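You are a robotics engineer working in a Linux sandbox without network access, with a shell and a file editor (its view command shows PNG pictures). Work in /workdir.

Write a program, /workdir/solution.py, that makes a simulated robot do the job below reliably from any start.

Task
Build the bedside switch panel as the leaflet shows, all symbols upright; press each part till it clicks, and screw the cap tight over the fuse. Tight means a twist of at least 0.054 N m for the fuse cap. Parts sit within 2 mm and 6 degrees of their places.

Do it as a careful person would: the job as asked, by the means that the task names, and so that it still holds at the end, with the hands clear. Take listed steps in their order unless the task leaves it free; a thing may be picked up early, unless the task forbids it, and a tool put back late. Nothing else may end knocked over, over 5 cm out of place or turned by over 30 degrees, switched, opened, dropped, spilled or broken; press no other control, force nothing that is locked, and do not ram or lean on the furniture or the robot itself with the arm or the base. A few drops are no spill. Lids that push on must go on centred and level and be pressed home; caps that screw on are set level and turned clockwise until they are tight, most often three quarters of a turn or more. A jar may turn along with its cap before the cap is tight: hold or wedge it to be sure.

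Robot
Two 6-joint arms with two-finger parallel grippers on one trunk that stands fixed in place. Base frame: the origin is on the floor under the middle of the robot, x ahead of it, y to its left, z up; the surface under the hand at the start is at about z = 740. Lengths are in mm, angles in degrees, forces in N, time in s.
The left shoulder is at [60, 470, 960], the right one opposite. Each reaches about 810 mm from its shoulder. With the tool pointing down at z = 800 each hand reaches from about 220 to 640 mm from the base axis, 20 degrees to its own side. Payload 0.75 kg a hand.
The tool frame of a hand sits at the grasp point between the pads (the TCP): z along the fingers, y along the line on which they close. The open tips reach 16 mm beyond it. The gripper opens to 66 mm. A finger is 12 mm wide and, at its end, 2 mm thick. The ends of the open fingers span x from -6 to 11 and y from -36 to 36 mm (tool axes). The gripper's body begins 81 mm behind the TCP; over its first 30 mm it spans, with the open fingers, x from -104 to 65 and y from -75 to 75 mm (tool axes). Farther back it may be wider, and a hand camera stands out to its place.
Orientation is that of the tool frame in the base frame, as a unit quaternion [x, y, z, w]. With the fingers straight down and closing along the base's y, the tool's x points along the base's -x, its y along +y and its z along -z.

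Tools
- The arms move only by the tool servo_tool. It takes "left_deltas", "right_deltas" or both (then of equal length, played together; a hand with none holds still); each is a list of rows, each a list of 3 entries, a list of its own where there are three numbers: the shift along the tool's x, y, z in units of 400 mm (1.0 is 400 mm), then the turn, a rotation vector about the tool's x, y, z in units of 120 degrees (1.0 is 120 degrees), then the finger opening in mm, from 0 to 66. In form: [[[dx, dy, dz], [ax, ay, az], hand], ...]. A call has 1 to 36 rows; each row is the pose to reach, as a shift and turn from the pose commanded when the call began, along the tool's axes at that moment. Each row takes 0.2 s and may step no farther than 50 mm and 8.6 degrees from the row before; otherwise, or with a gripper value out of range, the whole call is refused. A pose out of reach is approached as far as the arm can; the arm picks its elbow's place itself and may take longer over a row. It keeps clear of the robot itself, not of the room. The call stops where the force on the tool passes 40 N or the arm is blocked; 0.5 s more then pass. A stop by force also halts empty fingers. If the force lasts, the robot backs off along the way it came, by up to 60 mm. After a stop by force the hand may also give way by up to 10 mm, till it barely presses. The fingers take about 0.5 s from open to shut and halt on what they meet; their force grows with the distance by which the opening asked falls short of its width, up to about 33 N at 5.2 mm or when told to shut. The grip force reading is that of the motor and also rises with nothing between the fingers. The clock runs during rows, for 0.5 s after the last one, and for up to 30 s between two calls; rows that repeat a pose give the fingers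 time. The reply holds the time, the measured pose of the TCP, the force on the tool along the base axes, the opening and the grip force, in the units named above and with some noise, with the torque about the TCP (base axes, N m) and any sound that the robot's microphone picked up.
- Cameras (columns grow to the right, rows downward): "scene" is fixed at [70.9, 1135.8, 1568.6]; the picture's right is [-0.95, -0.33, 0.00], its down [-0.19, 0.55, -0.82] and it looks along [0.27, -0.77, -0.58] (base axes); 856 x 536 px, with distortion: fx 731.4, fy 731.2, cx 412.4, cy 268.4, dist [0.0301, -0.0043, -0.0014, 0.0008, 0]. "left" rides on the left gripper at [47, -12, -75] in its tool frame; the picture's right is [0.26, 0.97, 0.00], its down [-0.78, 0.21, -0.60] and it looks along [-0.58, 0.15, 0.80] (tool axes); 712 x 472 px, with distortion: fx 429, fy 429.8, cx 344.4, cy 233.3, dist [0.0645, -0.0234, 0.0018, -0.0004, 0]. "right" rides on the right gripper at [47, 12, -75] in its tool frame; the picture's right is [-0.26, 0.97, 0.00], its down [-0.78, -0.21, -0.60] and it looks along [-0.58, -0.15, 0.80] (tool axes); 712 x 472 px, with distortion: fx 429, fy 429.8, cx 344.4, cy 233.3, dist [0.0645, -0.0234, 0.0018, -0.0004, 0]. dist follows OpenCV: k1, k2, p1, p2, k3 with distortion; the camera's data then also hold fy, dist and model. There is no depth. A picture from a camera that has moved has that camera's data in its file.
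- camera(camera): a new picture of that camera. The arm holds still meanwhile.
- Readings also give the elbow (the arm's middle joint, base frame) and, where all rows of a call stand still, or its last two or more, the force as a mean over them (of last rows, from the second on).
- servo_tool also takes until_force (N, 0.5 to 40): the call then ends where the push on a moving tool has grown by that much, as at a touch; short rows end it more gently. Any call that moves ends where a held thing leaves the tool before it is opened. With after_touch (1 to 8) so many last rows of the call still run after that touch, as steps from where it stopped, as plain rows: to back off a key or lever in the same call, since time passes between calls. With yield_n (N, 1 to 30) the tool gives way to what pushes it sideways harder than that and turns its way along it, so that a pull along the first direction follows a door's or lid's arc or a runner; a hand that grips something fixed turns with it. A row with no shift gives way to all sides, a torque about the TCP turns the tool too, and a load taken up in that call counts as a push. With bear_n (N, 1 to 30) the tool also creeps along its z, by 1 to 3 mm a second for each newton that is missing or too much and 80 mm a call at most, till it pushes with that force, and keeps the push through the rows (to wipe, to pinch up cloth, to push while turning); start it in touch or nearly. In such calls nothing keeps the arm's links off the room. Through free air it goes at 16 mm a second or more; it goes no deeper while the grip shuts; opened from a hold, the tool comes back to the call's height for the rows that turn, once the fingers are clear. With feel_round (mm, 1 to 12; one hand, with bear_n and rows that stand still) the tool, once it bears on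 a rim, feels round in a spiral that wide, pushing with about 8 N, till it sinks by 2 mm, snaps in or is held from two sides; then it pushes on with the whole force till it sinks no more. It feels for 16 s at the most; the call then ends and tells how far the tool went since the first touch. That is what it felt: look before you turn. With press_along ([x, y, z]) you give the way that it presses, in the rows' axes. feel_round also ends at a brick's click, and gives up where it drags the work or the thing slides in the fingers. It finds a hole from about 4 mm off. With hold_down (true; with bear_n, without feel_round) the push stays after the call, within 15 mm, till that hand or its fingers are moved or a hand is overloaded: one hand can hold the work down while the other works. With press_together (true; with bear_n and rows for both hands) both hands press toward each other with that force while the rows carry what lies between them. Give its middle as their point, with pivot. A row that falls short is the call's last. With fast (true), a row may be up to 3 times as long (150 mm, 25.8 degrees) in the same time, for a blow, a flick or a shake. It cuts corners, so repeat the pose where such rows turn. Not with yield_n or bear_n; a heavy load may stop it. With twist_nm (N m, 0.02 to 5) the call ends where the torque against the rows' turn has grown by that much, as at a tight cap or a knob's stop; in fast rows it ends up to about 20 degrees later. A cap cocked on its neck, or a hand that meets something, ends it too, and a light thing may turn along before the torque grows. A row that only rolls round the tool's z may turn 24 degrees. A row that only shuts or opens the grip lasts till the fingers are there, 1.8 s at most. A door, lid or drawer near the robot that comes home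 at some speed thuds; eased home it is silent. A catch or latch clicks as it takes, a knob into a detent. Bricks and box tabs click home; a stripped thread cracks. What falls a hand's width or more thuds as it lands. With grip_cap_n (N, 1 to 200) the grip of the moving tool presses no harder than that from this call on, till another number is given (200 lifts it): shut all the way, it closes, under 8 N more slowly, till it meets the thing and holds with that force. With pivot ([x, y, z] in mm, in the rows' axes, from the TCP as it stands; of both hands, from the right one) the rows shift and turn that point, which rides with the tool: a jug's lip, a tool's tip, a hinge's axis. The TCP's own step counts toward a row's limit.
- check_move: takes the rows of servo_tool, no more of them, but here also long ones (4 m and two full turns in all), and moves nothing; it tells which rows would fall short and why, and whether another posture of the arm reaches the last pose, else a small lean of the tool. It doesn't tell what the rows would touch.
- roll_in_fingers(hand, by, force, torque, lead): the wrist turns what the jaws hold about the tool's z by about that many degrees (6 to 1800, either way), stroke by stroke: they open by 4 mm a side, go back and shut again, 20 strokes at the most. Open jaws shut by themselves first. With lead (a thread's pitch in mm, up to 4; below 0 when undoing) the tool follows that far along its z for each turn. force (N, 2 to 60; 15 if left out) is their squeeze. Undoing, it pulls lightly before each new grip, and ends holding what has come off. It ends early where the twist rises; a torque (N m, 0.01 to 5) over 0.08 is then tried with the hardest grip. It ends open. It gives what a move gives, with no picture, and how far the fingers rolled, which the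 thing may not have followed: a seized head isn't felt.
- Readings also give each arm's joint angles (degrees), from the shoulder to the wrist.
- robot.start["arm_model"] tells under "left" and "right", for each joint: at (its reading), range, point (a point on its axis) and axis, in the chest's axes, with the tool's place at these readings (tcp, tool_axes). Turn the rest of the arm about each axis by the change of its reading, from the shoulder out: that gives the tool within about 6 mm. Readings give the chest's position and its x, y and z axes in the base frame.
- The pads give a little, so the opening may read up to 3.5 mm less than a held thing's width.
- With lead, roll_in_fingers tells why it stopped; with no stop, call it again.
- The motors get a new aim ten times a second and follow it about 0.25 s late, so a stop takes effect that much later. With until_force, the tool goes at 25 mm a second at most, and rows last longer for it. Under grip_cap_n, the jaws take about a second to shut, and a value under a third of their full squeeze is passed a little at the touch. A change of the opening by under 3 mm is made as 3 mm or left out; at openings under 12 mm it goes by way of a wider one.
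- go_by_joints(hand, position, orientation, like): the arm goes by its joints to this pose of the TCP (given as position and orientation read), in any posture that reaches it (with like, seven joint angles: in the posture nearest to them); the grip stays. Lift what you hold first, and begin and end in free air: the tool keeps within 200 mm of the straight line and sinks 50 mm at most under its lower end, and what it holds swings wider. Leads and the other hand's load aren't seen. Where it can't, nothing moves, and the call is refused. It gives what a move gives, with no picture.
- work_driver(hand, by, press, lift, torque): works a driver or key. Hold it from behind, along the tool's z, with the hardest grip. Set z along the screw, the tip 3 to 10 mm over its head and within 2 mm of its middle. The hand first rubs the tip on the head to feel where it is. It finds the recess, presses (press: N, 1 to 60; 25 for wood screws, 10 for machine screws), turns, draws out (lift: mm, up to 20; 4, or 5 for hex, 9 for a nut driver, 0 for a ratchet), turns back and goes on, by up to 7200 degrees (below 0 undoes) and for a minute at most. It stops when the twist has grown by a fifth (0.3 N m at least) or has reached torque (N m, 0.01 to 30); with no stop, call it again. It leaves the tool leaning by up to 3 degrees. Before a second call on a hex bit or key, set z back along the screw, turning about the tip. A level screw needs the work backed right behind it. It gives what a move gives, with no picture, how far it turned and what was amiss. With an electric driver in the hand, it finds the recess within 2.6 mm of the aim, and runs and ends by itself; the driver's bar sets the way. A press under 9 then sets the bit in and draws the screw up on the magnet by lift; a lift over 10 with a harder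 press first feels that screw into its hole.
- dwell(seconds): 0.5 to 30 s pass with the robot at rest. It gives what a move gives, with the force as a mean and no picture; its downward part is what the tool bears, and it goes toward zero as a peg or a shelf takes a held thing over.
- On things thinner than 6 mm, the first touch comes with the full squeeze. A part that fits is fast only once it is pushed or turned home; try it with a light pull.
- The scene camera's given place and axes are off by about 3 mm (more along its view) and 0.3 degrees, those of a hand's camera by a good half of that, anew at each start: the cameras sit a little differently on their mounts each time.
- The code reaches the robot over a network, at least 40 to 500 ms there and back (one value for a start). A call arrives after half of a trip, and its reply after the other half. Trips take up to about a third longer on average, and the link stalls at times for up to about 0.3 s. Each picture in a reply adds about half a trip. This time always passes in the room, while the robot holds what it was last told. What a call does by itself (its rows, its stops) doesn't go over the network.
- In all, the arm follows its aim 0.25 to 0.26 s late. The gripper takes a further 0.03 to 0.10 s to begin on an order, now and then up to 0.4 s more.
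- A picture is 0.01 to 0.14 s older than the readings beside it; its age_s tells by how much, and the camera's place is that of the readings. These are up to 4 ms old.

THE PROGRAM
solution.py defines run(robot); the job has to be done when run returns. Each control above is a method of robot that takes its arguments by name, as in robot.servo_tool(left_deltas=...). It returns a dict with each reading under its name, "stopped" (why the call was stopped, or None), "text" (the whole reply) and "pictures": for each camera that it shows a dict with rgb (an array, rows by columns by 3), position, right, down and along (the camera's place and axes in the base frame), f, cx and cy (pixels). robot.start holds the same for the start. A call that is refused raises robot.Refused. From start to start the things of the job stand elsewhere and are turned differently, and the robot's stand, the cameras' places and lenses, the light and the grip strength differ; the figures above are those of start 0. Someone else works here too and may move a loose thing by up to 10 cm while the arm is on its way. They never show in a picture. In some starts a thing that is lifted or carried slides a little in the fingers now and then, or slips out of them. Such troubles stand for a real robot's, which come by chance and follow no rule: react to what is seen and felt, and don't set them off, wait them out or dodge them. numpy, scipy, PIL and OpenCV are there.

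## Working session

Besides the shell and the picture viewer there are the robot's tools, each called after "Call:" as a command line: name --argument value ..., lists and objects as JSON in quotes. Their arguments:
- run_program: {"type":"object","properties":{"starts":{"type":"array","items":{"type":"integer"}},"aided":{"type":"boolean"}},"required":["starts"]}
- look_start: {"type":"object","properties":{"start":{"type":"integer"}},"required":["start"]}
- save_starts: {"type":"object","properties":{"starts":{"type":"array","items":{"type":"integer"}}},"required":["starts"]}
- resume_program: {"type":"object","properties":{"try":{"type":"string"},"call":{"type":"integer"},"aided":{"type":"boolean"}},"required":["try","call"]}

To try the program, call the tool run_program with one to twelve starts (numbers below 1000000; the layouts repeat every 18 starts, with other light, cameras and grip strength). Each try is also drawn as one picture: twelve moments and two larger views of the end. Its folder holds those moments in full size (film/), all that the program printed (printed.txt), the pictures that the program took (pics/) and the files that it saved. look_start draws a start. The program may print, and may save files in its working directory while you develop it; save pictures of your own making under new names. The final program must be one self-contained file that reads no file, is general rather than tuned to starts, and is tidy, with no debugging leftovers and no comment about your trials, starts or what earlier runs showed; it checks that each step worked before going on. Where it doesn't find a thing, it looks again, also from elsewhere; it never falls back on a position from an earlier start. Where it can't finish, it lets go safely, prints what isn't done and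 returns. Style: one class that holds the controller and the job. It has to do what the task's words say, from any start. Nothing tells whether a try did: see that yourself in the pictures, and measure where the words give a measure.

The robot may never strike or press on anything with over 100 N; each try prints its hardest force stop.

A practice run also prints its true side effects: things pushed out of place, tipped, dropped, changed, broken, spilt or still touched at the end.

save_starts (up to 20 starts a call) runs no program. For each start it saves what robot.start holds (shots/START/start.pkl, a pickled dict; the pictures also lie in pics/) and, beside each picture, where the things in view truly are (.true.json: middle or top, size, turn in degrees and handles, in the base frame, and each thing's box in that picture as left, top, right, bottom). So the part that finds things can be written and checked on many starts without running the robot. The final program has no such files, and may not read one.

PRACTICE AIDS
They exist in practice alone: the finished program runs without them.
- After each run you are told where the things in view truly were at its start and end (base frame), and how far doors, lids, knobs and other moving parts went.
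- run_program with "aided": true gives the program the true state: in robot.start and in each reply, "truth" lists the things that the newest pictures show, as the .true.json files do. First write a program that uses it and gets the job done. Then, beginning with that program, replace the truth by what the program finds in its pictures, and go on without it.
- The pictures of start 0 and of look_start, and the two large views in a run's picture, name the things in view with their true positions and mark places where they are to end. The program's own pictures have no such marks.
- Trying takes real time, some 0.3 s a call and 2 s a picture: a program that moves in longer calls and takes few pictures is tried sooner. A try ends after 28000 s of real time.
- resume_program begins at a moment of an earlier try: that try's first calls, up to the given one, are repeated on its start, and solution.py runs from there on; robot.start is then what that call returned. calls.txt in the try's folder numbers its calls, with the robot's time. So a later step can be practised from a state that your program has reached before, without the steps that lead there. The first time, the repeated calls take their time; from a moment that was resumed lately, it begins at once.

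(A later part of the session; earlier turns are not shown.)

```bash
cd /workdir && cat src/j_plan.py src/k_handle.py
```

```text
    # ------------------------------------------------------------ planning

    def seats(self, thing, panel):
        """The poses in which a part sits right on the panel."""
        spins = {'cover': (0, 180)}.get(thing.kind, range(0, 360, 15) if thing.kind in ROUND else (0,))
        return panel[..., None, :, :] @ thing.seat @ turn('z', np.array(spins))

    def fitting_efforts(self, thing, ways, panel):
        """The effort of fitting a part, for each hand and grip."""
        poses = self.seats(thing, panel)[..., None, :, :] @ ways.poses[ways.fits]
        efforts = np.full((2, *panel.shape[:-2], len(ways.fits)), np.inf)
        efforts[..., ways.fits] = [2 * self.effort(hand, poses).min(-2) for hand in SIDE]
        return efforts + ways.hidden

    def grip_efforts(self, thing, ways, poses, terrain):
        """The effort of taking or leaving a thing at each pose, for each hand and grip."""
        tools = poses[:, None] @ ways.poses
        level = abs(tools[..., 2, 1]) < 0.2
        openings = np.broadcast_to(np.minimum(ways.widths + 15, 66), level.shape)
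        efforts = np.full((2, *level.shape), np.inf)
        efforts[:, level] = [1 + self.effort(hand, tools[level], openings[level], terrain) for hand in SIDE]
        return efforts + norm(ways.poses[:, :2, 3], axis=-1) / 40 * (thing.kind in PLATES)

    def accessible(self, thing):
        """Whether some grip on a part is free."""
        return np.isfinite(self.grip_efforts(thing, grips(thing.kind), thing.pose[None], self.terrain(thing))).any()

    def poised(self, tools):
        """What speaks for each hand and grip because the hand already hovers over it."""
        gaps = [apart(self.tool(hand), tools) for hand in SIDE]
        return np.array([0.4 * (distance < 150) * (angle < 25) for distance, angle in gaps])

    def places(self, thing, terrain):
        """Poses in which a thing can be put down on the mat, and what speaks against each."""
        blocked = (terrain.heights > 0) | ~self.mat | self.lane
        gaps = ndimage.distance_transform_edt(~blocked) * 2.5
        spots = np.array(list(product(np.arange(280, 660, 15), np.arange(-590, 600, 15), [TABLE])))
        spots = spots[gaps[cells(spots)] > np.ptp(thing.shape.corners, axis=0)[:2].min() / 2 + 12]
        goal = (self.panel.pose if self.berth is None else self.berth)[:3, 3]
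        detour = (norm(spots - centre(thing), axis=1) + 0.5 * norm(spots - goal, axis=1)) / 600
        detour += 0.6 * np.exp(-(gaps[cells(spots)] - thing.shape.radius).clip(0) / 15)
        chosen = []
        for index in np.argsort(detour):
            if len(chosen) < 50 and all(norm(spots[index] - spots[k]) > 14 + len(chosen) for k in chosen):
                chosen.append(index)
        tilts = [0] + {'knob': [-90, 90], 'cap': [-90, 90]}.get(thing.kind, [-86, 86] * (thing.kind in MODULES))
        turns = np.array([turn('z', yaw) @ resting(thing.shape, turn('y', tilt))
                          for yaw in range(0, 360, 20) for tilt in tilts])
        poses = (shift(*spots[chosen].T)[:, None] @ turns).reshape(-1, 4, 4)
        free = gaps[cells(apply(poses, foot_points(thing.shape)))].min(-1) > 10
        rolls = (abs(poses[:, 2, 2]) < 0.5) * (1.0 if thing.kind in ROUND else 0.1)
        return poses[free], (np.repeat(detour[chosen], len(turns)) + rolls)[free]

    def plan(self, thing, aside=False):
        """The next grip on a part, and where to put it down with it (None: it can be fitted with that grip)."""
        ways, terrain = grips(thing.kind), self.terrain(thing)
        if thing.kind in ROUND:
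            thing.pose = thing.pose @ turn('z', np.degrees(np.arctan2(thing.pose[2, 1], thing.pose[2, 0])))
        taking = self.grip_efforts(thing, ways, thing.pose[None], terrain)[:, 0] - self.poised(thing.pose @ ways.poses)
        taking += np.random.default_rng(self.setbacks).uniform(0, 0.4 * self.setbacks, taking.shape)
        holding = self.fitting_efforts(thing, ways, self.panel.pose if self.berth is None else self.berth)
        total, spot = taking + holding, None
        if aside or total.min() > 3.2:
            poses, drawback = self.places(thing, terrain)
            efforts = np.concatenate([self.grip_efforts(thing, ways, some, terrain)
                                      for some in np.array_split(poses, 12)], 1)
            for _ in range(3):
                onward = efforts + (drawback + (efforts + holding[:, None]).min((0, 2)).clip(max=30))[:, None]
                holding = np.minimum(holding, onward.min(1, initial=np.inf))
            if len(poses) and (aside or (taking + onward.min(1)).min() < total.min()):
                total, spot = taking + onward.min(1), poses[onward.argmin(1)]
        if not np.isfinite(total.min()) or aside and spot is None:
            self.blocked = thing
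            raise Setback('there is no way to take it')
        side, way = np.unravel_index(total.argmin(), total.shape)
        return Record(hand=list(SIDE)[side], grip=ways.poses[way], width=ways.widths[way],
                      spot=None if spot is None else spot[side, way])

    def crossings(self, poses, blocked):
        """How many points round the foot of the base lie on the blocked part of a map, at each pose."""
        foot = self.panel.shape.points[self.panel.shape.points[:, 2] < 1] * [1.08, 1.1, 1]
        return blocked[cells(apply(poses, foot))].sum(-1)

    def berth_efforts(self, berths):
        """The effort of fitting all parts with the base at each of these poses."""
        cost = np.zeros(len(berths))
        for thing in [thing for thing in self.parts if not thing.fitted]:
            ways = grips(thing.kind)
            ways.fits &= thing.kind not in ROUND or abs(ways.poses[:, 1, 1] - 1) < 1e-6
            ways.fits &= norm(ways.poses[:, :2, 3], axis=-1) < 50
            efforts = self.fitting_efforts(thing, ways, berths).min(-1)
            right = int(thing.kind == 'fuse' or thing.pose is not None and thing.pose[1, 3] < 0)
            cost += np.minimum(efforts[right], efforts[1 - right] + (30 if thing.kind in ('fuse', *PLATES) else 2.5))
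        return cost

    def choose_berth(self):
        """A place for the base at which both arms reach all seats, with little in the way."""
        turned = wrap(-90 - heading(self.panel.pose)) * np.array([0, 0.5, 1])
        berths = np.array([shift(x, y, TABLE) @ turn('z', heading(self.panel.pose) + angle)
                           for x, y, angle in product(range(350, 460, 15), range(-60, 140, 15), turned)])
        distance, angle = apart(self.panel.pose, berths)
        cost = self.berth_efforts(berths) + distance / 150 + angle / 40
        fixed = (self.clutter > 8) | ~self.mat | (stamp([t for t in self.others(None) if t.kind in FLOORS]) > 0)
        small = [thing for thing in self.others(None) if thing.kind in SMALL]
        places = np.array([centre(thing) for thing in small]).reshape(-1, 3)
        bother = np.array([0.7 if self.accessible(thing) else 4.0 for thing in small])
        for index in np.nonzero(np.isfinite(cost))[0]:
            way = np.array([between(self.panel.pose, berths[index], share) for share in np.linspace(0.2, 1, 5)])
            swept = (abs(apply(inv(way), places)[..., :2]) < (140, 118)).all(-1).any(0)
            cost[index] += 0.7 * self.crossings(way, fixed).sum() + bother[swept].sum()
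        return berths[cost.argmin()]

    # ------------------------------------------------------------ handling

    def observe(self, thing, pictures):
        """Updates a thing's pose from pictures taken near it. False if it isn't there."""
        if thing.kind == 'fuse' and not thing.fallen:
            return self.observe(self.block, pictures) and self.find_fuse(pictures)
        fit = self.fit_near(thing, pictures, thing.pose)
        enough = 0.68 if thing.shape.radius > 50 else 1 if not thing.checked else 0.52 if thing.kind in ROUND else 0.6
        if fit.count > 20 and fit.share > enough:
            thing.pose = fit.pose
        elif not self.find(thing, pictures, square(centre(thing), 20 + thing.shape.radius / 5), thing.fallen):
            if thing.kind not in MODULES or fit.count <= 20 or fit.share < 0.62:
                return False
            thing.pose = fit.pose  # a module all right, but of another colour
        self.clutter[spread(stamp([thing]), 12) > 0] = 0
        thing.checked = True
        for picture in reversed(pictures):
            if thing.kind not in MARKS or self.read_face(thing, picture):
                break
        return True

    def nearer_hand(self, point):
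        return min(SIDE, key=lambda hand: norm(point - shoulder(hand)) + 300 * bool(self.arms[hand].held))

    def inspect(self, thing, hand=None, turns=((-35, -10), (35, -20))):
        """Looks at a thing from near by."""
        pictures = self.views(hand or self.nearer_hand(centre(thing)), centre(thing), 150 + thing.shape.radius, turns)
        return bool(pictures) and self.observe(thing, pictures)

    def track_down(self, thing, pictures, region):
        """Looks from near by at the places that pictures suggest for a thing. False if it is at none of them."""
        if thing.kind == 'fuse' and not thing.fallen:
            return self.find(thing, pictures, region) and self.inspect(thing)
        tried = []
        for _, pose in self.trials(thing, pictures, region, thing.fallen, 0.5):
            if len(tried) < 4 and all(apart(pose, other)[0] > 25 for other in tried):
                tried.append(pose)
                thing.pose, thing.known, thing.checked = pose, False, False
                if self.inspect(thing) and thing.pose is not None:
                    return True
        thing.pose = None
        return False

    def find_aloft(self, thing, hand, guess):
        """Looks for a part that lies loose on the panel, first at a guessed pose. Gives a picture that shows it."""
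        pictures = self.views(hand, centre(self.panel) + 25 * Z, 260, ((-50, -10), (50, -10), (0, 0)))
        for stage in ('guess', 'search') if pictures else ():
            poses = [guess]
            if stage == 'search':
                region = square(centre(self.panel), 100 + thing.shape.radius / 2)
                poses = [pose for _, pose in self.search(thing, pictures, region, odd=True, aloft=True)[:12]]
            fits = [self.fit(thing, pictures, FREE, pose, [self.panel], reach=10) for pose in poses]
            fits = [self.fit(thing, pictures, FREE, fit.pose, [self.panel]) for fit in fits]
            for fit in sorted(fits, key=lambda fit: -fit.share):
                twin = thing.kind not in PLATES and overlap(Record(shape=thing.shape, pose=fit.pose), self.panel)
                if fit.count > 60 and fit.share > 0.6 and not twin:
                    thing.pose, thing.checked, thing.known = fit.pose, True, False
                    return pictures[-1]
        return None

    def relocate(self, thing):
        """Looks for a thing round where it last was, on the panel if it has fallen, then all over the table."""
        last, thing.pose, thing.checked = thing.pose, None, False
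        if last is not None:
            point = np.r_[last[:2, 3], TABLE + 15]
            pictures = self.views(self.nearer_hand(point), point, 300, ((-45, -15), (0, -25), (45, -15)))
            if self.track_down(thing, pictures, square(point, 150)):
                return
        if thing.fallen and self.find_aloft(thing, self.nearer_hand(centre(self.panel)), self.panel.pose @ thing.seat):
            return
        for skew in (25, -25):
            pictures = self.survey('left', skew) + self.survey('right', skew)
            if thing.kind in MODULES:
                self.share_out(pictures)
            if thing.pose is not None and self.inspect(thing) and thing.pose is not None \
                    or self.track_down(thing, pictures, AREA):
                return
        thing.pose = None
        raise Setback('it is nowhere to be seen')

    def peer(self, thing, hand, tool):
        """Takes the hand to where it sees what it is about to grip."""
        target = tool[:3, 3] + 12 * tool[:3, 2]
        poses = np.array([shift(*target) @ shift(*-tool[:3, 3]) @ tool @ shift(x=back, z=-away)
                          for away in (72, 90, 110, 135) for back in (12, -5)])
        fine = np.isfinite(self.effort(hand, poses, 66, self.terrain(), 8))
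        self.travel(hand, poses[fine.argmax()] if fine.any() else shift(z=55) @ tool, 66)
        return self.snap(hand)

    def take(self, thing, choose):
        """Grips a thing as a plan has it, after a last look. Gives the plan."""
        plan, confirmed = choose(), False
        for _ in range(6):
            hand, tool, last = plan.hand, thing.pose @ plan.grip, centre(thing)
            if not self.observe(thing, [self.peer(thing, hand, tool)]) and not confirmed:
                self.relocate(thing)
                plan, confirmed = choose(), norm(centre(thing) - last) < 6
                continue
            if thing.pose is None:
                self.relocate(thing)
            if any(np.greater(apart(tool, thing.pose @ plan.grip), (5, 4))):
                plan = choose()
            if thing.kind in MARKS and not thing.known and (plan.spot is None or thing.kind in ROUND):
                self.inspect(thing, hand, [(angle + self.random.uniform(-15, 15), 15) for angle in (-60, 0, 60)])
                if thing.pose is None:
                    self.relocate(thing)
                plan = choose()
                continue
            distance, angle = apart(tool, thing.pose @ plan.grip)
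            if plan.hand == hand and distance < 25 and angle < 32:
                break
        else:
            raise Setback('it could not be made out')
        arm, tool = self.arms[hand], thing.pose @ plan.grip
        self.settle(hand, shift(z=14) @ tool @ shift(z=-14), 1.2, 3, opening=min(plan.width + 15, 66))
        if self.settle(hand, tool, 1.0, 3, step=6) and abs(self.fingers(hand, 0) - plan.width + 1) < 3.5:
            arm.held, arm.hold, arm.grip = thing, arm.width, inv(thing.pose) @ self.tool(hand)
            arm.grip = arm.grip @ shift(y=(inv(arm.grip) @ plan.grip)[1, 3])
            return plan
        self.release(hand, plan.width + 15)
        thing.checked = False
        raise Setback('the fingers missed it')

    def release(self, hand, opening=None, lift=45):
        """Opens the fingers and lifts the hand."""
        arm = self.arms[hand]
        arm.held = None
        self.fingers(hand, min(66, arm.width + 12 if opening is None else opening))
        self.slide(hand, shift(z=lift) @ self.tool(hand), step=15)

    def bands(self, pose, picture):
        """From 0 to 2: how well the fuse's look speaks for a pose. Its body and its top are lighter than its caps."""
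        camera = self.camera(picture)
        side = 2.5 * unit((inv(pose) @ camera)[:3, 3] * [1, 1, 0])
        pixels = project(picture, camera, apply(pose, np.array([side + 3.5 * Z, side + 6.5 * Z, side + 23 * Z, 25 * Z])))
        foot, body, head, top = np.log(sample(blur(picture.rgb[..., 2], 1.5), pixels[None])[0] + 6)
        return np.clip((body - foot) / 0.3, 0, 1) + np.clip((top - head) / 0.6, 0, 1)

    def check_hold(self, hand):
        """Looks how the held part sits in the fingers. Gives the picture."""
        arm, picture = self.arms[hand], self.snap(hand)
        thing, pads = arm.held, arm.grip @ shift(z=12)

        def slipped(freedom, reach, *slips):
            return [self.fit(thing, [picture], freedom, thing.pose @ pads @ shift(x, 0, z) @ turn('y', angle) @ inv(pads),
                             reach=reach, joint=pads) for x, z, angle in product(*slips)]

        def merit(fit):
            distance, angle = apart(fit.pose @ pads, thing.pose @ pads)
            return fit.share + 0.3 * self.bands(fit.pose, picture) - distance ** 2 / 200 - angle / 500

        if thing.kind == 'fuse':
            top = project(picture, self.camera(picture), apply(thing.pose, 25 * Z))[0]
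            cv2.circle(picture.mask, tuple(np.int32(top)), 22, 1, -1)  # it shows between the fingers
            fit = max(slipped(PINCHED, 3.5, np.arange(-3, 4, 1.5), [0], range(-24, 25, 6)), key=merit)
        else:
            fits = slipped(HELD, 7, [0], [0], [0])
            if fits[0].share < 0.6:
                fits += slipped(HELD, 5, (-4, 0, 4), (0, 4), range(-24, 25, 12))
            fit = max(fits, key=lambda fit: fit.share)
        if fit.share > 0.45 and fit.count > 20:
            thing.pose, arm.grip = fit.pose, inv(fit.pose) @ self.tool(hand)
        return picture

    def put(self, hand, pose):
        """Sets the held part down at a pose on the table."""
        arm = self.arms[hand]
        thing = arm.held
        self.travel(hand, shift(z=22) @ pose @ arm.grip)
        self.check_hold(hand)
        tool = pose @ arm.grip
        tool[2, 3] += max(0, 0.5 - lowest(tool, finger_points(arm.width), stamp([])))
        self.settle(hand, shift(z=6) @ tool, 1.5, 2, step=10)
        self.slide(hand, tool, step=3)
        thing.pose = shift(*(self.tool(hand) - tool)[:2, 3]) @ pose
        self.release(hand)

    def put_away(self, hand):
        """Sets the held part down wherever that can be done with the grip that it has."""
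        arm = self.arms[hand]
        terrain = self.terrain(arm.held)
        poses, drawback = self.places(arm.held, terrain)
        ways = Record(poses=arm.grip[None], widths=np.array([arm.width]))
        cost = self.grip_efforts(arm.held, ways, poses, terrain)[list(SIDE).index(hand), :, 0] + drawback
        below = shift(z=-lowest(arm.held.pose, foot_points(arm.held.shape), terrain.heights)) @ arm.held.pose
        self.put(hand, poses[cost.argmin()] if np.isfinite(cost).any() else below)

    def set_aside(self, thing):
        plan = self.take(thing, lambda: self.plan(thing, aside=True))
        self.put(plan.hand, plan.spot)

    def make_room(self, thing):
        """Looks more closely round a part for which no grip is free, and if need be sets a neighbour aside."""
        pictures = self.views(self.nearer_hand(centre(thing)), centre(thing), 220, ((-60, -10), (0, 10), (60, -10)))
        if not pictures or not self.observe(thing, pictures):
            self.relocate(thing)
        self.carve(pictures)
        try:
            self.plan(thing)
        except Setback:
            near = [other for other in self.others(thing, thing.pose) if other.kind in SMALL]
            if near:
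                self.set_aside(min(near, key=lambda other: norm(centre(other) - centre(thing))))
        self.blocked = None

    def plan_drag(self):
        """The grip on a wall of the base from which a straight pull, which lets it swing, ends nearest to its berth."""
        ways, terrain = grips('base'), self.terrain(self.panel)
        points = ways.poses[:, :3, 3] * [1, 1, 0]
        way = [np.tile(self.panel.pose, (len(points), 1, 1))]
        pull = (apply(self.berth, points) - apply(self.panel.pose, points)) / 24
        for _ in range(24):
            lever = np.einsum('nij,nj->ni', way[-1][:, :3, :3], points)
            swing = np.degrees(np.cross(lever, pull)[:, 2] / (BASE_SWING ** 2 + norm(lever, axis=1) ** 2))
            way.append(shift(*pull.T) @ way[-1] @ shift(*points.T) @ turn('z', swing) @ shift(*-points.T))
        way = np.array(way)
        tools = way @ ways.poses
        cost = apart(way[-1], self.berth)[1] / 5 + 0.1 * self.crossings(way[::4], terrain.heights > 0).sum(0)
        cost = cost + [self.effort(hand, tools[::12], 19, terrain).sum(0) for hand in SIDE] - self.poised(tools[0])
        side, index = np.unravel_index(cost.argmin(), cost.shape)
        if not np.isfinite(cost.min()):
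            raise Setback('no hand reaches the base')
        return Record(hand=list(SIDE)[side], grip=ways.poses[index], width=4, spot=way[1:, index])

    def clear_lane(self):
        """Sets aside the small parts that the base would run into, but for those that no grip has ever been free for."""
        for _ in self.parts:
            way = self.plan_drag().spot
            way = [Record(shape=self.panel.shape, pose=pose) for pose in (*way[::2], *line(way[-1], self.berth, 15, 5))]
            self.lane |= spread(stamp(way), 12) > 0
            blocking = [thing for thing in self.others(self.panel)
                        if thing.kind in SMALL and self.lane[stamp([thing]) > 0].any()]
            blocking = [thing for thing in blocking if self.accessible(thing)] or blocking * (self.setbacks < 3)
            if not blocking:
                break
            self.set_aside(max(blocking, key=lambda thing: abs(centre(thing)[1])))

    def bring_base(self):
        """Pulls the base to where both hands can work on it."""
        for thing in (self.panel, *self.parts):
            if thing.pose is None:
                self.relocate(thing)
        self.berth, self.lane[:] = self.choose_berth(), False
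        for _ in range(5):
            self.clear_lane()
            plan = self.take(self.panel, self.plan_drag)
            hand, grip = plan.hand, self.arms[plan.hand].grip
            self.follow(hand, self.angles(hand, plan.spot @ grip))
            self.settle(hand, plan.spot[-1] @ grip, 3, 2)
            self.panel.pose, self.panel.checked = plan.spot[-1], False
            self.release(hand)
            if not self.inspect(self.panel, hand):
                self.relocate(self.panel)
            distance, angle = apart(self.panel.pose, self.berth)
            efforts = self.berth_efforts(np.array([self.panel.pose, self.berth]))
            if distance < 25 and angle < 15 and efforts[0] < efforts[1] + 1.5:
                break
        else:
            raise Setback('it does not come to its place')
        pictures = [picture for hand in (hand, self.other(hand)) for distance, angle, lean in PANEL_VIEWS
                    for picture in self.views(hand, centre(self.panel), distance, [(angle, lean)])]
        good, share = self.calibrate_by(pictures, [self.panel])
        if share < 0.6:
            raise Setback('the pictures of it do not agree')
        self.keep(good)
        self.berth, self.moored, self.lane[:] = None, True, False
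```

```bash
cd /workdir && cat src/l_job.py
```

```text
    # ------------------------------------------------------------ fitting the parts

    def see_panel(self, picture, part):
        """Takes the panel's pose from a picture in which a part hides some of it. False if too little shows."""
        fit = self.fit(self.panel, [picture], NEAR, others=[part], reach=7)
        if fit.count >= 60 and fit.share < 0.5:
            self.panel.checked = False
            raise Setback('the panel is not as it was')
        self.seen = fit.pose if fit.count >= 60 else self.panel.pose
        self.panel.pose = shift(*self.seen[:2, 3], TABLE) @ turn('z', heading(self.seen))
        return fit.count >= 60

    def peek(self, hand, picture):
        """Looks at the panel from aside, past a held part that hides it in a picture, and comes back."""
        held, start = self.arms[hand].held, self.tool(hand)
        moves = np.array([shift(*move) for move in product(range(-120, 121, 60), range(-120, 121, 60), (30, 70))])
        moves = moves[np.isfinite(self.effort(hand, moves @ start))]
        shown = [len(self.seen_edges(picture, move @ self.camera(picture), self.panel, self.panel.pose,
                                     [Record(shape=held.shape, pose=move @ held.pose)])) for move in moves]
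        self.travel(hand, moves[np.argmax(np.minimum(shown, 150) - norm(moves[:, :3, 3], axis=1) / 4)] @ start)
        self.see_panel(self.snap(hand), held)
        self.travel(hand, start)

    def choose_seat(self, hand):
        """The pose on the panel that suits the arm best for the held part; for the cap, one that leaves it a turn."""
        arm = self.arms[hand]
        seats = self.seats(arm.held, np.eye(4))
        poses = self.panel.pose @ seats @ arm.grip
        q = self.angles(hand, poses)
        way = abs(q[:, 5] - 120 * SIDE[hand]) / 50 if arm.held.kind == 'cap' else abs(q - arm.q).sum(-1) / 1000
        cost = np.nan_to_num(self.effort(hand, poses) + way, nan=np.inf, posinf=np.inf)
        if not np.isfinite(cost.min()):
            raise Setback('its seat is out of reach')
        return seats[cost.argmin()]

    def sink(self, hand, tool):
        """Lowers the held part gently to a pose, wiggling it if it catches. False if it stays above."""
        self.slide(hand, tool, step=1.5, push=0)
        for down, across in WIGGLES.get(self.arms[hand].held.kind, WIGGLES['module']):
            above = self.miss(hand, tool)[2]
            if above > 2.7 and down > 3:
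                self.wiggle(hand, tool, down, across)
            elif above > 2.7:
                self.wiggle(hand, shift(z=above - 0.5) @ tool, down, across)
                self.slide(hand, tool, step=1.5, push=0)
        return self.miss(hand, tool)[2] <= 2.7

    def enter(self, hand, seat):
        """Lowers the held part into its seat, anew if it catches. Gives the tool's pose for the seat."""
        arm = self.arms[hand]
        hover, stages, depths = STAGES.get(arm.held.kind, STAGES['module'])
        self.travel(hand, shift(z=hover) @ self.panel.pose @ seat @ arm.grip)
        inward = unit((shoulder(hand) - centre(arm.held)) * [1, 1, 0])
        for near, aside in AIMS[:None if arm.held.kind in ROUND else 8]:
            picture = self.check_hold(hand)
            if not self.see_panel(picture, arm.held):
                self.peek(hand, picture)
            tool = self.seen @ seat @ arm.grip
            aim = shift(*(near * inward + aside * np.cross(Z, inward))) @ tool
            if all(self.settle(hand, shift(z=height) @ aim, 0.6, 3, step=4) and self.miss(hand, aim)[2] < height + 3
                   for height in stages) and all(self.sink(hand, shift(z=height) @ aim) for height in depths):
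                return shift(*self.miss(hand, tool)[:2] / 2) @ tool
            self.slide(hand, shift(z=hover - self.miss(hand, aim)[2]) @ self.tool(hand), step=10)
        raise Setback('it does not go in')

    def press(self, hand, tool, limit, rise=5):
        """Presses down toward a pose, harder and harder up to a force, till something clicks. Gives the gap left."""
        arm, snaps = self.arms[hand], self.snaps
        for push in range(2, 60, rise):
            if not self.slide(hand, tool, push=-push * Z, step=4):
                return self.miss(hand, tool)[2]
            if self.snaps > snaps or not 0.4 * push - 4 < arm.force[2] < limit:
                break
        gap = self.miss(hand, tool)[2]
        self.follow(hand, [arm.q] * 4, push=-np.linspace(0.7 * push, 1, 4)[:, None] * Z)
        return gap

    def point_at(self, hand, point):
        """Brings shut fingers over a point of the panel, if need be the other hand's. Gives the hand and its pose."""
        bearings, leans = (grid.ravel() for grid in np.meshgrid(np.arange(0, 360, 15), (0, -12, 12, 25)))
        for hand, panel in ((hand, self.seen), (self.other(hand), self.panel.pose)):
            poses = shift(z=7 * np.sin(np.radians(abs(leans)))) @ tool_at(apply(panel, point)[0], bearings, leans)
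            cost = self.effort(hand, poses) + abs(self.angles(hand, poses) - self.arms[hand].q).sum(-1) / 300
            if np.isfinite(cost).any():
                tool = poses[np.nanargmin(cost + abs(leans) / 20)]
                self.travel(hand, shift(z=26) @ tool, 0)
                self.settle(hand, shift(z=14) @ tool, 1.2, 2, step=7)
                return hand, tool
        raise Setback('that is out of reach')

    def press_on(self, hand, point, limit=40, rise=5, wiggles=(4, 6, 8)):
        """Presses on a point of the panel, wiggling what stands too high there. Gives the gap left."""
        snaps, (hand, tool) = self.snaps, self.point_at(hand, point)
        self.slide(hand, tool, step=3, push=-2 * Z)
        for across in wiggles:
            if self.miss(hand, tool)[2] > 6:
                self.wiggle(hand, shift(z=5) @ tool, 5, across)
        gap = self.miss(hand, tool)[2]
        if gap <= 6 and self.snaps == snaps:
            gap = self.press(hand, tool, limit, rise)
        self.slide(hand, shift(z=35) @ tool, step=15)
        return gap

    def press_home(self, hand, thing, tries):
        """Presses on a part that stands in its seat till something clicks. False if it stands too high for that."""
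        snaps, top = self.snaps, thing.shape.corners[:, 2].max() - 1.6 * (thing.kind in ROCKERS)
        for x, rise in ((0, 5), (0, 13), (45, 13), (-45, 13), (0, 22))[:tries]:
            point = apply(thing.seat, np.array([x * (thing.kind in PLATES), 0, top]))[0]
            if self.snaps == snaps and self.press_on(hand, point, 40, rise, (4, 6, 8) * (thing.kind not in PLATES)) > 6:
                return False
        return True

    def misfit(self, plate, panel):
        """Three points on top of a plate, in the panel's frame, and how far each is from where it belongs."""
        points = prism([(0, 0), (-50, 0), (50, 0)], plate.shape.corners[:, 2].max())
        lying, seats = inv(panel) @ plate.pose, self.seats(plate, np.eye(4))
        at = apply(lying, points)
        return at, at - apply(seats[apart(seats, lying)[1].argmin()], points)

    def square_up(self, hand, plate):
        """Looks how a plate lies on the panel and drags it with the fingertips till it has sunk into its seat."""
        plate.fallen = True
        for _ in range(7):
            picture = self.find_aloft(plate, hand, plate.pose)
            if not picture or not self.see_panel(picture, plate):
                break
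            at, off = self.misfit(plate, self.seen)
            aside, sunk = norm(off[:, :2], axis=1), off[:, 2].max() < 3.5
            if sunk and aside.max() < 2:
                return
            if aside.max() > 15:
                break
            k = np.argmax(aside + [0.7, 0, 0])
            way = -self.seen[:3, :3] @ (off[k] * [1, 1, 0])
            finger, tool = self.point_at(hand, at[k])
            self.slide(finger, tool, step=3, push=-3 * Z)
            tool = shift(*way + 2.5 * (not sunk) * unit(way)) @ self.tool(finger)
            self.slide(finger, tool, step=0.6, push=4 * (unit(way) - Z))
            self.slide(finger, shift(z=35) @ self.tool(finger), step=15)
        raise Setback('it lies askew')

    def loose(self):
        """How many of the fitted parts have not clicked, or have sprung loose again."""
        return sum(part.fitted and part.kind not in ('fuse', 'cap') for part in self.parts) + self.pops - self.snaps

    def secure(self):
        """Presses on the fitted parts in turn, the likeliest first, till none is loose."""
        fitted = [part for part in self.parts if part.fitted]
        for thing in fitted[-1:] + fitted[:1] + fitted[-2:0:-1]:
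            above = [part for part in fitted if norm(part.seat[:2, 3] - thing.seat[:2, 3]) < 1][-1]
            if self.loose() > 0 and above.kind != 'fuse':
                self.press_home(self.nearer_hand((self.panel.pose @ thing.seat)[:3, 3]), above, 2)

    def rolls(self, hand, tool, way):
        """Poses in which the tool goes round the cap's neck as far as the wrist can; way 1 is clockwise."""
        neck = (self.panel.pose @ self.part('cap').seat)[:3, 3]
        poses = shift(*neck) @ turn('z', -way * np.arange(6, 300, 6)) @ shift(*-neck) @ tool
        return poses[np.minimum.accumulate(np.minimum(self.room(hand, poses) + 4,
                                                      150 - abs(self.angles(hand, poses)[:, 5]))
                                           + 20 * (np.arange(len(poses)) < 3)) > 0]

    def take_cap_anew(self, hand, way):
        """Lets go of the cap on its neck, turns the wrist against the way and takes the cap again."""
        cap = self.part('cap')
        self.fingers(hand, 34)
        for stage in ('turn', 'centre'):
            self.see_panel(self.snap(hand), cap)
            tool = tool_at((self.seen @ cap.seat)[:3, 3] + 8 * Z, heading(self.tool(hand)))
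            cap.pose = self.panel.pose @ cap.seat
            self.settle(hand, tool, 0.6, 3, step=5)
            if stage == 'turn':
                self.follow(hand, self.angles(hand, np.vstack([tool[None], self.rolls(hand, tool, -way)])))
        if self.fingers(hand, 0) < 10:
            cap.fallen, cap.checked = True, False
            self.release(hand, 66)
            raise Setback('it is not on its neck')
        return tool

    def turn_cap(self, hand, tool, way, most):
        """Turns the cap on its neck by so many degrees, or till it stands firm against two grips running.
        Gives the angle."""
        arm, twists, firm = self.arms[hand], [], 0
        for _ in range(12):
            poses, width, begun = self.rolls(hand, tool, way), arm.width, len(twists)
            for k in range(0, len(poses) - 1, 2):
                pair = shift(z=-way * k / 40) @ poses[k:k + 2]
                free = self.follow(hand, self.angles(hand, pair), push=-3 * Z) and arm.width > width - 1.5
                twists.append(way * arm.twist)
                if not free or len(twists) > max(8, begun + 2) and np.mean(twists[-3:]) > np.median(twists) + 0.06:
                    firm += 1
                    break
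                if 12 * len(twists) > most:
                    return most
            else:
                firm = 0
            if firm == 2:
                break
            tool = self.take_cap_anew(hand, way)
        return 12 * len(twists)

    def screw(self, hand, tool):
        """Screws the cap, which stands on its neck, tight, and feels whether it has come down."""
        arm = self.arms[hand]
        cap, arm.held = arm.held, None
        angle = self.turn_cap(hand, shift(z=3.8) @ tool, 1, 1500)
        self.release(hand, 30)
        cap.pose = self.panel.pose @ cap.seat
        if abs(self.press_on(hand, apply(cap.seat, 19 * Z)[0], 5)) > 2.2:
            self.slide(hand, shift(z=-45) @ self.tool(hand), 34, step=6)
            self.turn_cap(hand, self.take_cap_anew(hand, -1), -1, angle % 1500 + 30)
            arm.held, arm.hold, arm.grip = cap, arm.width, inv(shift(z=4) @ cap.pose) @ self.tool(hand)
            raise Setback('it does not take the thread')

    def check_fuse(self, hand):
        """Looks whether the fuse stands in its holder: it is light and grey, its holder yellow and the hole dark."""
        fuse = self.part('fuse')
        fuse.pose = self.panel.pose @ fuse.seat
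        for view in ((0, -15), (-30, 10), (30, 20)):
            for picture in self.views(hand, centre(fuse), 150, [view]):
                self.see_panel(picture, fuse)
                pixels = project(picture, self.camera(picture), apply(self.seen @ fuse.seat, prism(circle(1), 20, 25)))
                tone = sample(np.float32(picture.tone), pixels[None])[0]
                if ((tone[:, 1] > -0.25) & (tone[:, 2] > -0.6)).mean() > 0.25:
                    return
        fuse.fallen, fuse.checked = True, False
        raise Setback('it is not in its holder')

    def insert(self, thing, hand):
        """Fits the held part."""
        arm, snaps = self.arms[hand], self.snaps
        tool = self.enter(hand, self.choose_seat(hand))
        if thing.kind == 'cap':
            self.screw(hand, tool)
        else:
            if self.snaps == snaps and thing.kind not in ('cover', 'fuse') and norm(arm.grip[:2, 3]) < 50:
                self.press(hand, tool, 22)
            self.release(hand, arm.width + 9)
        if thing.kind == 'fuse':
            self.check_fuse(hand)
        if self.snaps == snaps and thing.kind not in ('fuse', 'cap'):
            self.finish(thing, hand)
        self.count_in(thing, True)

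    def finish(self, thing, hand):
        """Presses home a part that lies at its seat."""
        if thing.kind in PLATES:
            self.square_up(hand, thing)
        self.count_in(thing, True)
        if not self.press_home(hand, thing, 5):
            self.count_in(thing, False)
            raise Setback('it does not go down')

    def count_in(self, thing, fitted):
        """Counts a part that is at its seat as one with the panel, or as loose."""
        thing.pose, thing.fitted, thing.fallen, thing.checked = self.panel.pose @ thing.seat, fitted, not fitted, False
        added = [(colour, apply(part.seat, solid))
                 for part in self.parts if part.fitted for colour, solid in part.shape.solids]
        self.panel.shape = make_shape(*SHAPES['base'].solids, *added, step=4)

    def install(self, thing):
        """Takes a part from where it lies to its seat, changing the grip on the table as often as need be."""
        if thing.fitted:
            return
        if not self.moored:
            self.bring_base()
        for other in self.parts:
            lost = other.pose is None or other.fallen and not other.checked
            if lost and (other is thing or thing.kind in PLATES and not other.fitted):
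                self.relocate(other)
        if thing.kind in PLATES and norm(self.misfit(thing, self.panel.pose)[1][:, :2], axis=1).max() < 12:
            return self.finish(thing, self.nearer_hand(centre(thing)))
        for other in self.others(thing) if thing.kind in PLATES else []:
            if other.shape.radius < 50 and inside(centre(other), thing, 5):
                self.set_aside(other)
        for _ in range(5):
            plan = self.take(thing, lambda: self.plan(thing))
            if plan.spot is None:
                return self.insert(thing, plan.hand)
            self.put(plan.hand, plan.spot)
        raise Setback('no grip leads to its seat')

    # ------------------------------------------------------------ the job

    def prepare(self):
        """Surveys the table, calibrates both arms on the big parts and finds the small ones."""
        big = [self.panel, self.part('frame'), self.part('cover')]
        pictures = self.survey('right') + self.survey('left')
        for thing in big:
            found = self.search(thing, pictures, (380, 700, -560, 560))
            if not found:
                raise Setback(f'the {thing.kind} is not to be seen')
            thing.pose = found[0][1]
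        self.calibrate_by(pictures, big, rough=True)
        for hand, plate in (('left', big[1]), ('right', big[2])):
            pictures += self.views(hand, centre(plate), 235, ((-75, -10), (-25, 15), (25, -30), (75, -10)))
            pictures += self.views(hand, centre(self.panel), 270, ((0, -10),))
        for _ in range(2):
            good, share = self.calibrate_by(pictures, big)
        if share < 0.75 or min(sum(sighting.hand == hand for sighting in good) for hand in SIDE) < 6:
            raise Setback('the pictures do not agree')
        self.brim = self.find_brim(pictures)
        self.find(self.part('fuse'), pictures, AREA)
        self.share_out(pictures)
        for thing, picture in product(self.parts, pictures):
            if thing.kind in WIDE and thing.pose is not None and not thing.known:
                self.read_face(thing, picture)
        for thing in self.parts:
            thing.known = thing.checked = False
        for thing in big:
            thing.checked = True
        self.carve(pictures)
        for kind in ('knob', 'cap'):
            self.track_down(self.part(kind), pictures, AREA)
        self.carve(pictures)
        self.keep(good)

    def attempt(self, what, step, *arguments, tries=7):
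        """Does a step, starting it again after a setback. False if it never worked."""
        for self.setbacks in range(tries):
            try:
                self.recover()
                step(*arguments)
                return True
            except Exception as setback:
                self.report(what, setback)
        return False

    @staticmethod
    def report(what, setback):
        print(f'{what}: {setback}')

    def recover(self):
        """Makes sure of the panel's place and empties the hands."""
        if self.moored and not self.panel.checked:
            self.relocate(self.panel)
            self.moored = self.part('frame').fitted  # a bare base is pulled back
        for hand, arm in self.arms.items():
            if arm.held:
                self.put_away(hand)
        thing, self.blocked = self.blocked, None
        if thing and thing.pose is not None:
            self.make_room(thing)

    def retire(self):
        for hand in SIDE:
            self.park(hand)

    def run(self):
        ready = bool(self.sightings) or self.attempt('survey', self.prepare, tries=3)
        ready = ready and (self.moored or self.attempt('base', self.bring_base))
        for thing in self.parts:
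            loose = self.loose()
            ready = ready and (thing.fitted or self.attempt(thing.kind, self.install, thing))
            if self.loose() > max(loose, 0):
                self.attempt('pressing what is loose', self.secure, tries=2)
        self.attempt('clearing the hands', self.retire, tries=3)
        left = [thing.kind for thing in self.parts if not thing.fitted]
        if left:
            print('Not fitted: ' + ', '.join(left))
        if self.loose() > 0:
            print('A part has not clicked home.')
        elif not left:
            print('The panel is built.')


def run(robot):
    PanelBuilder(robot).run()
```

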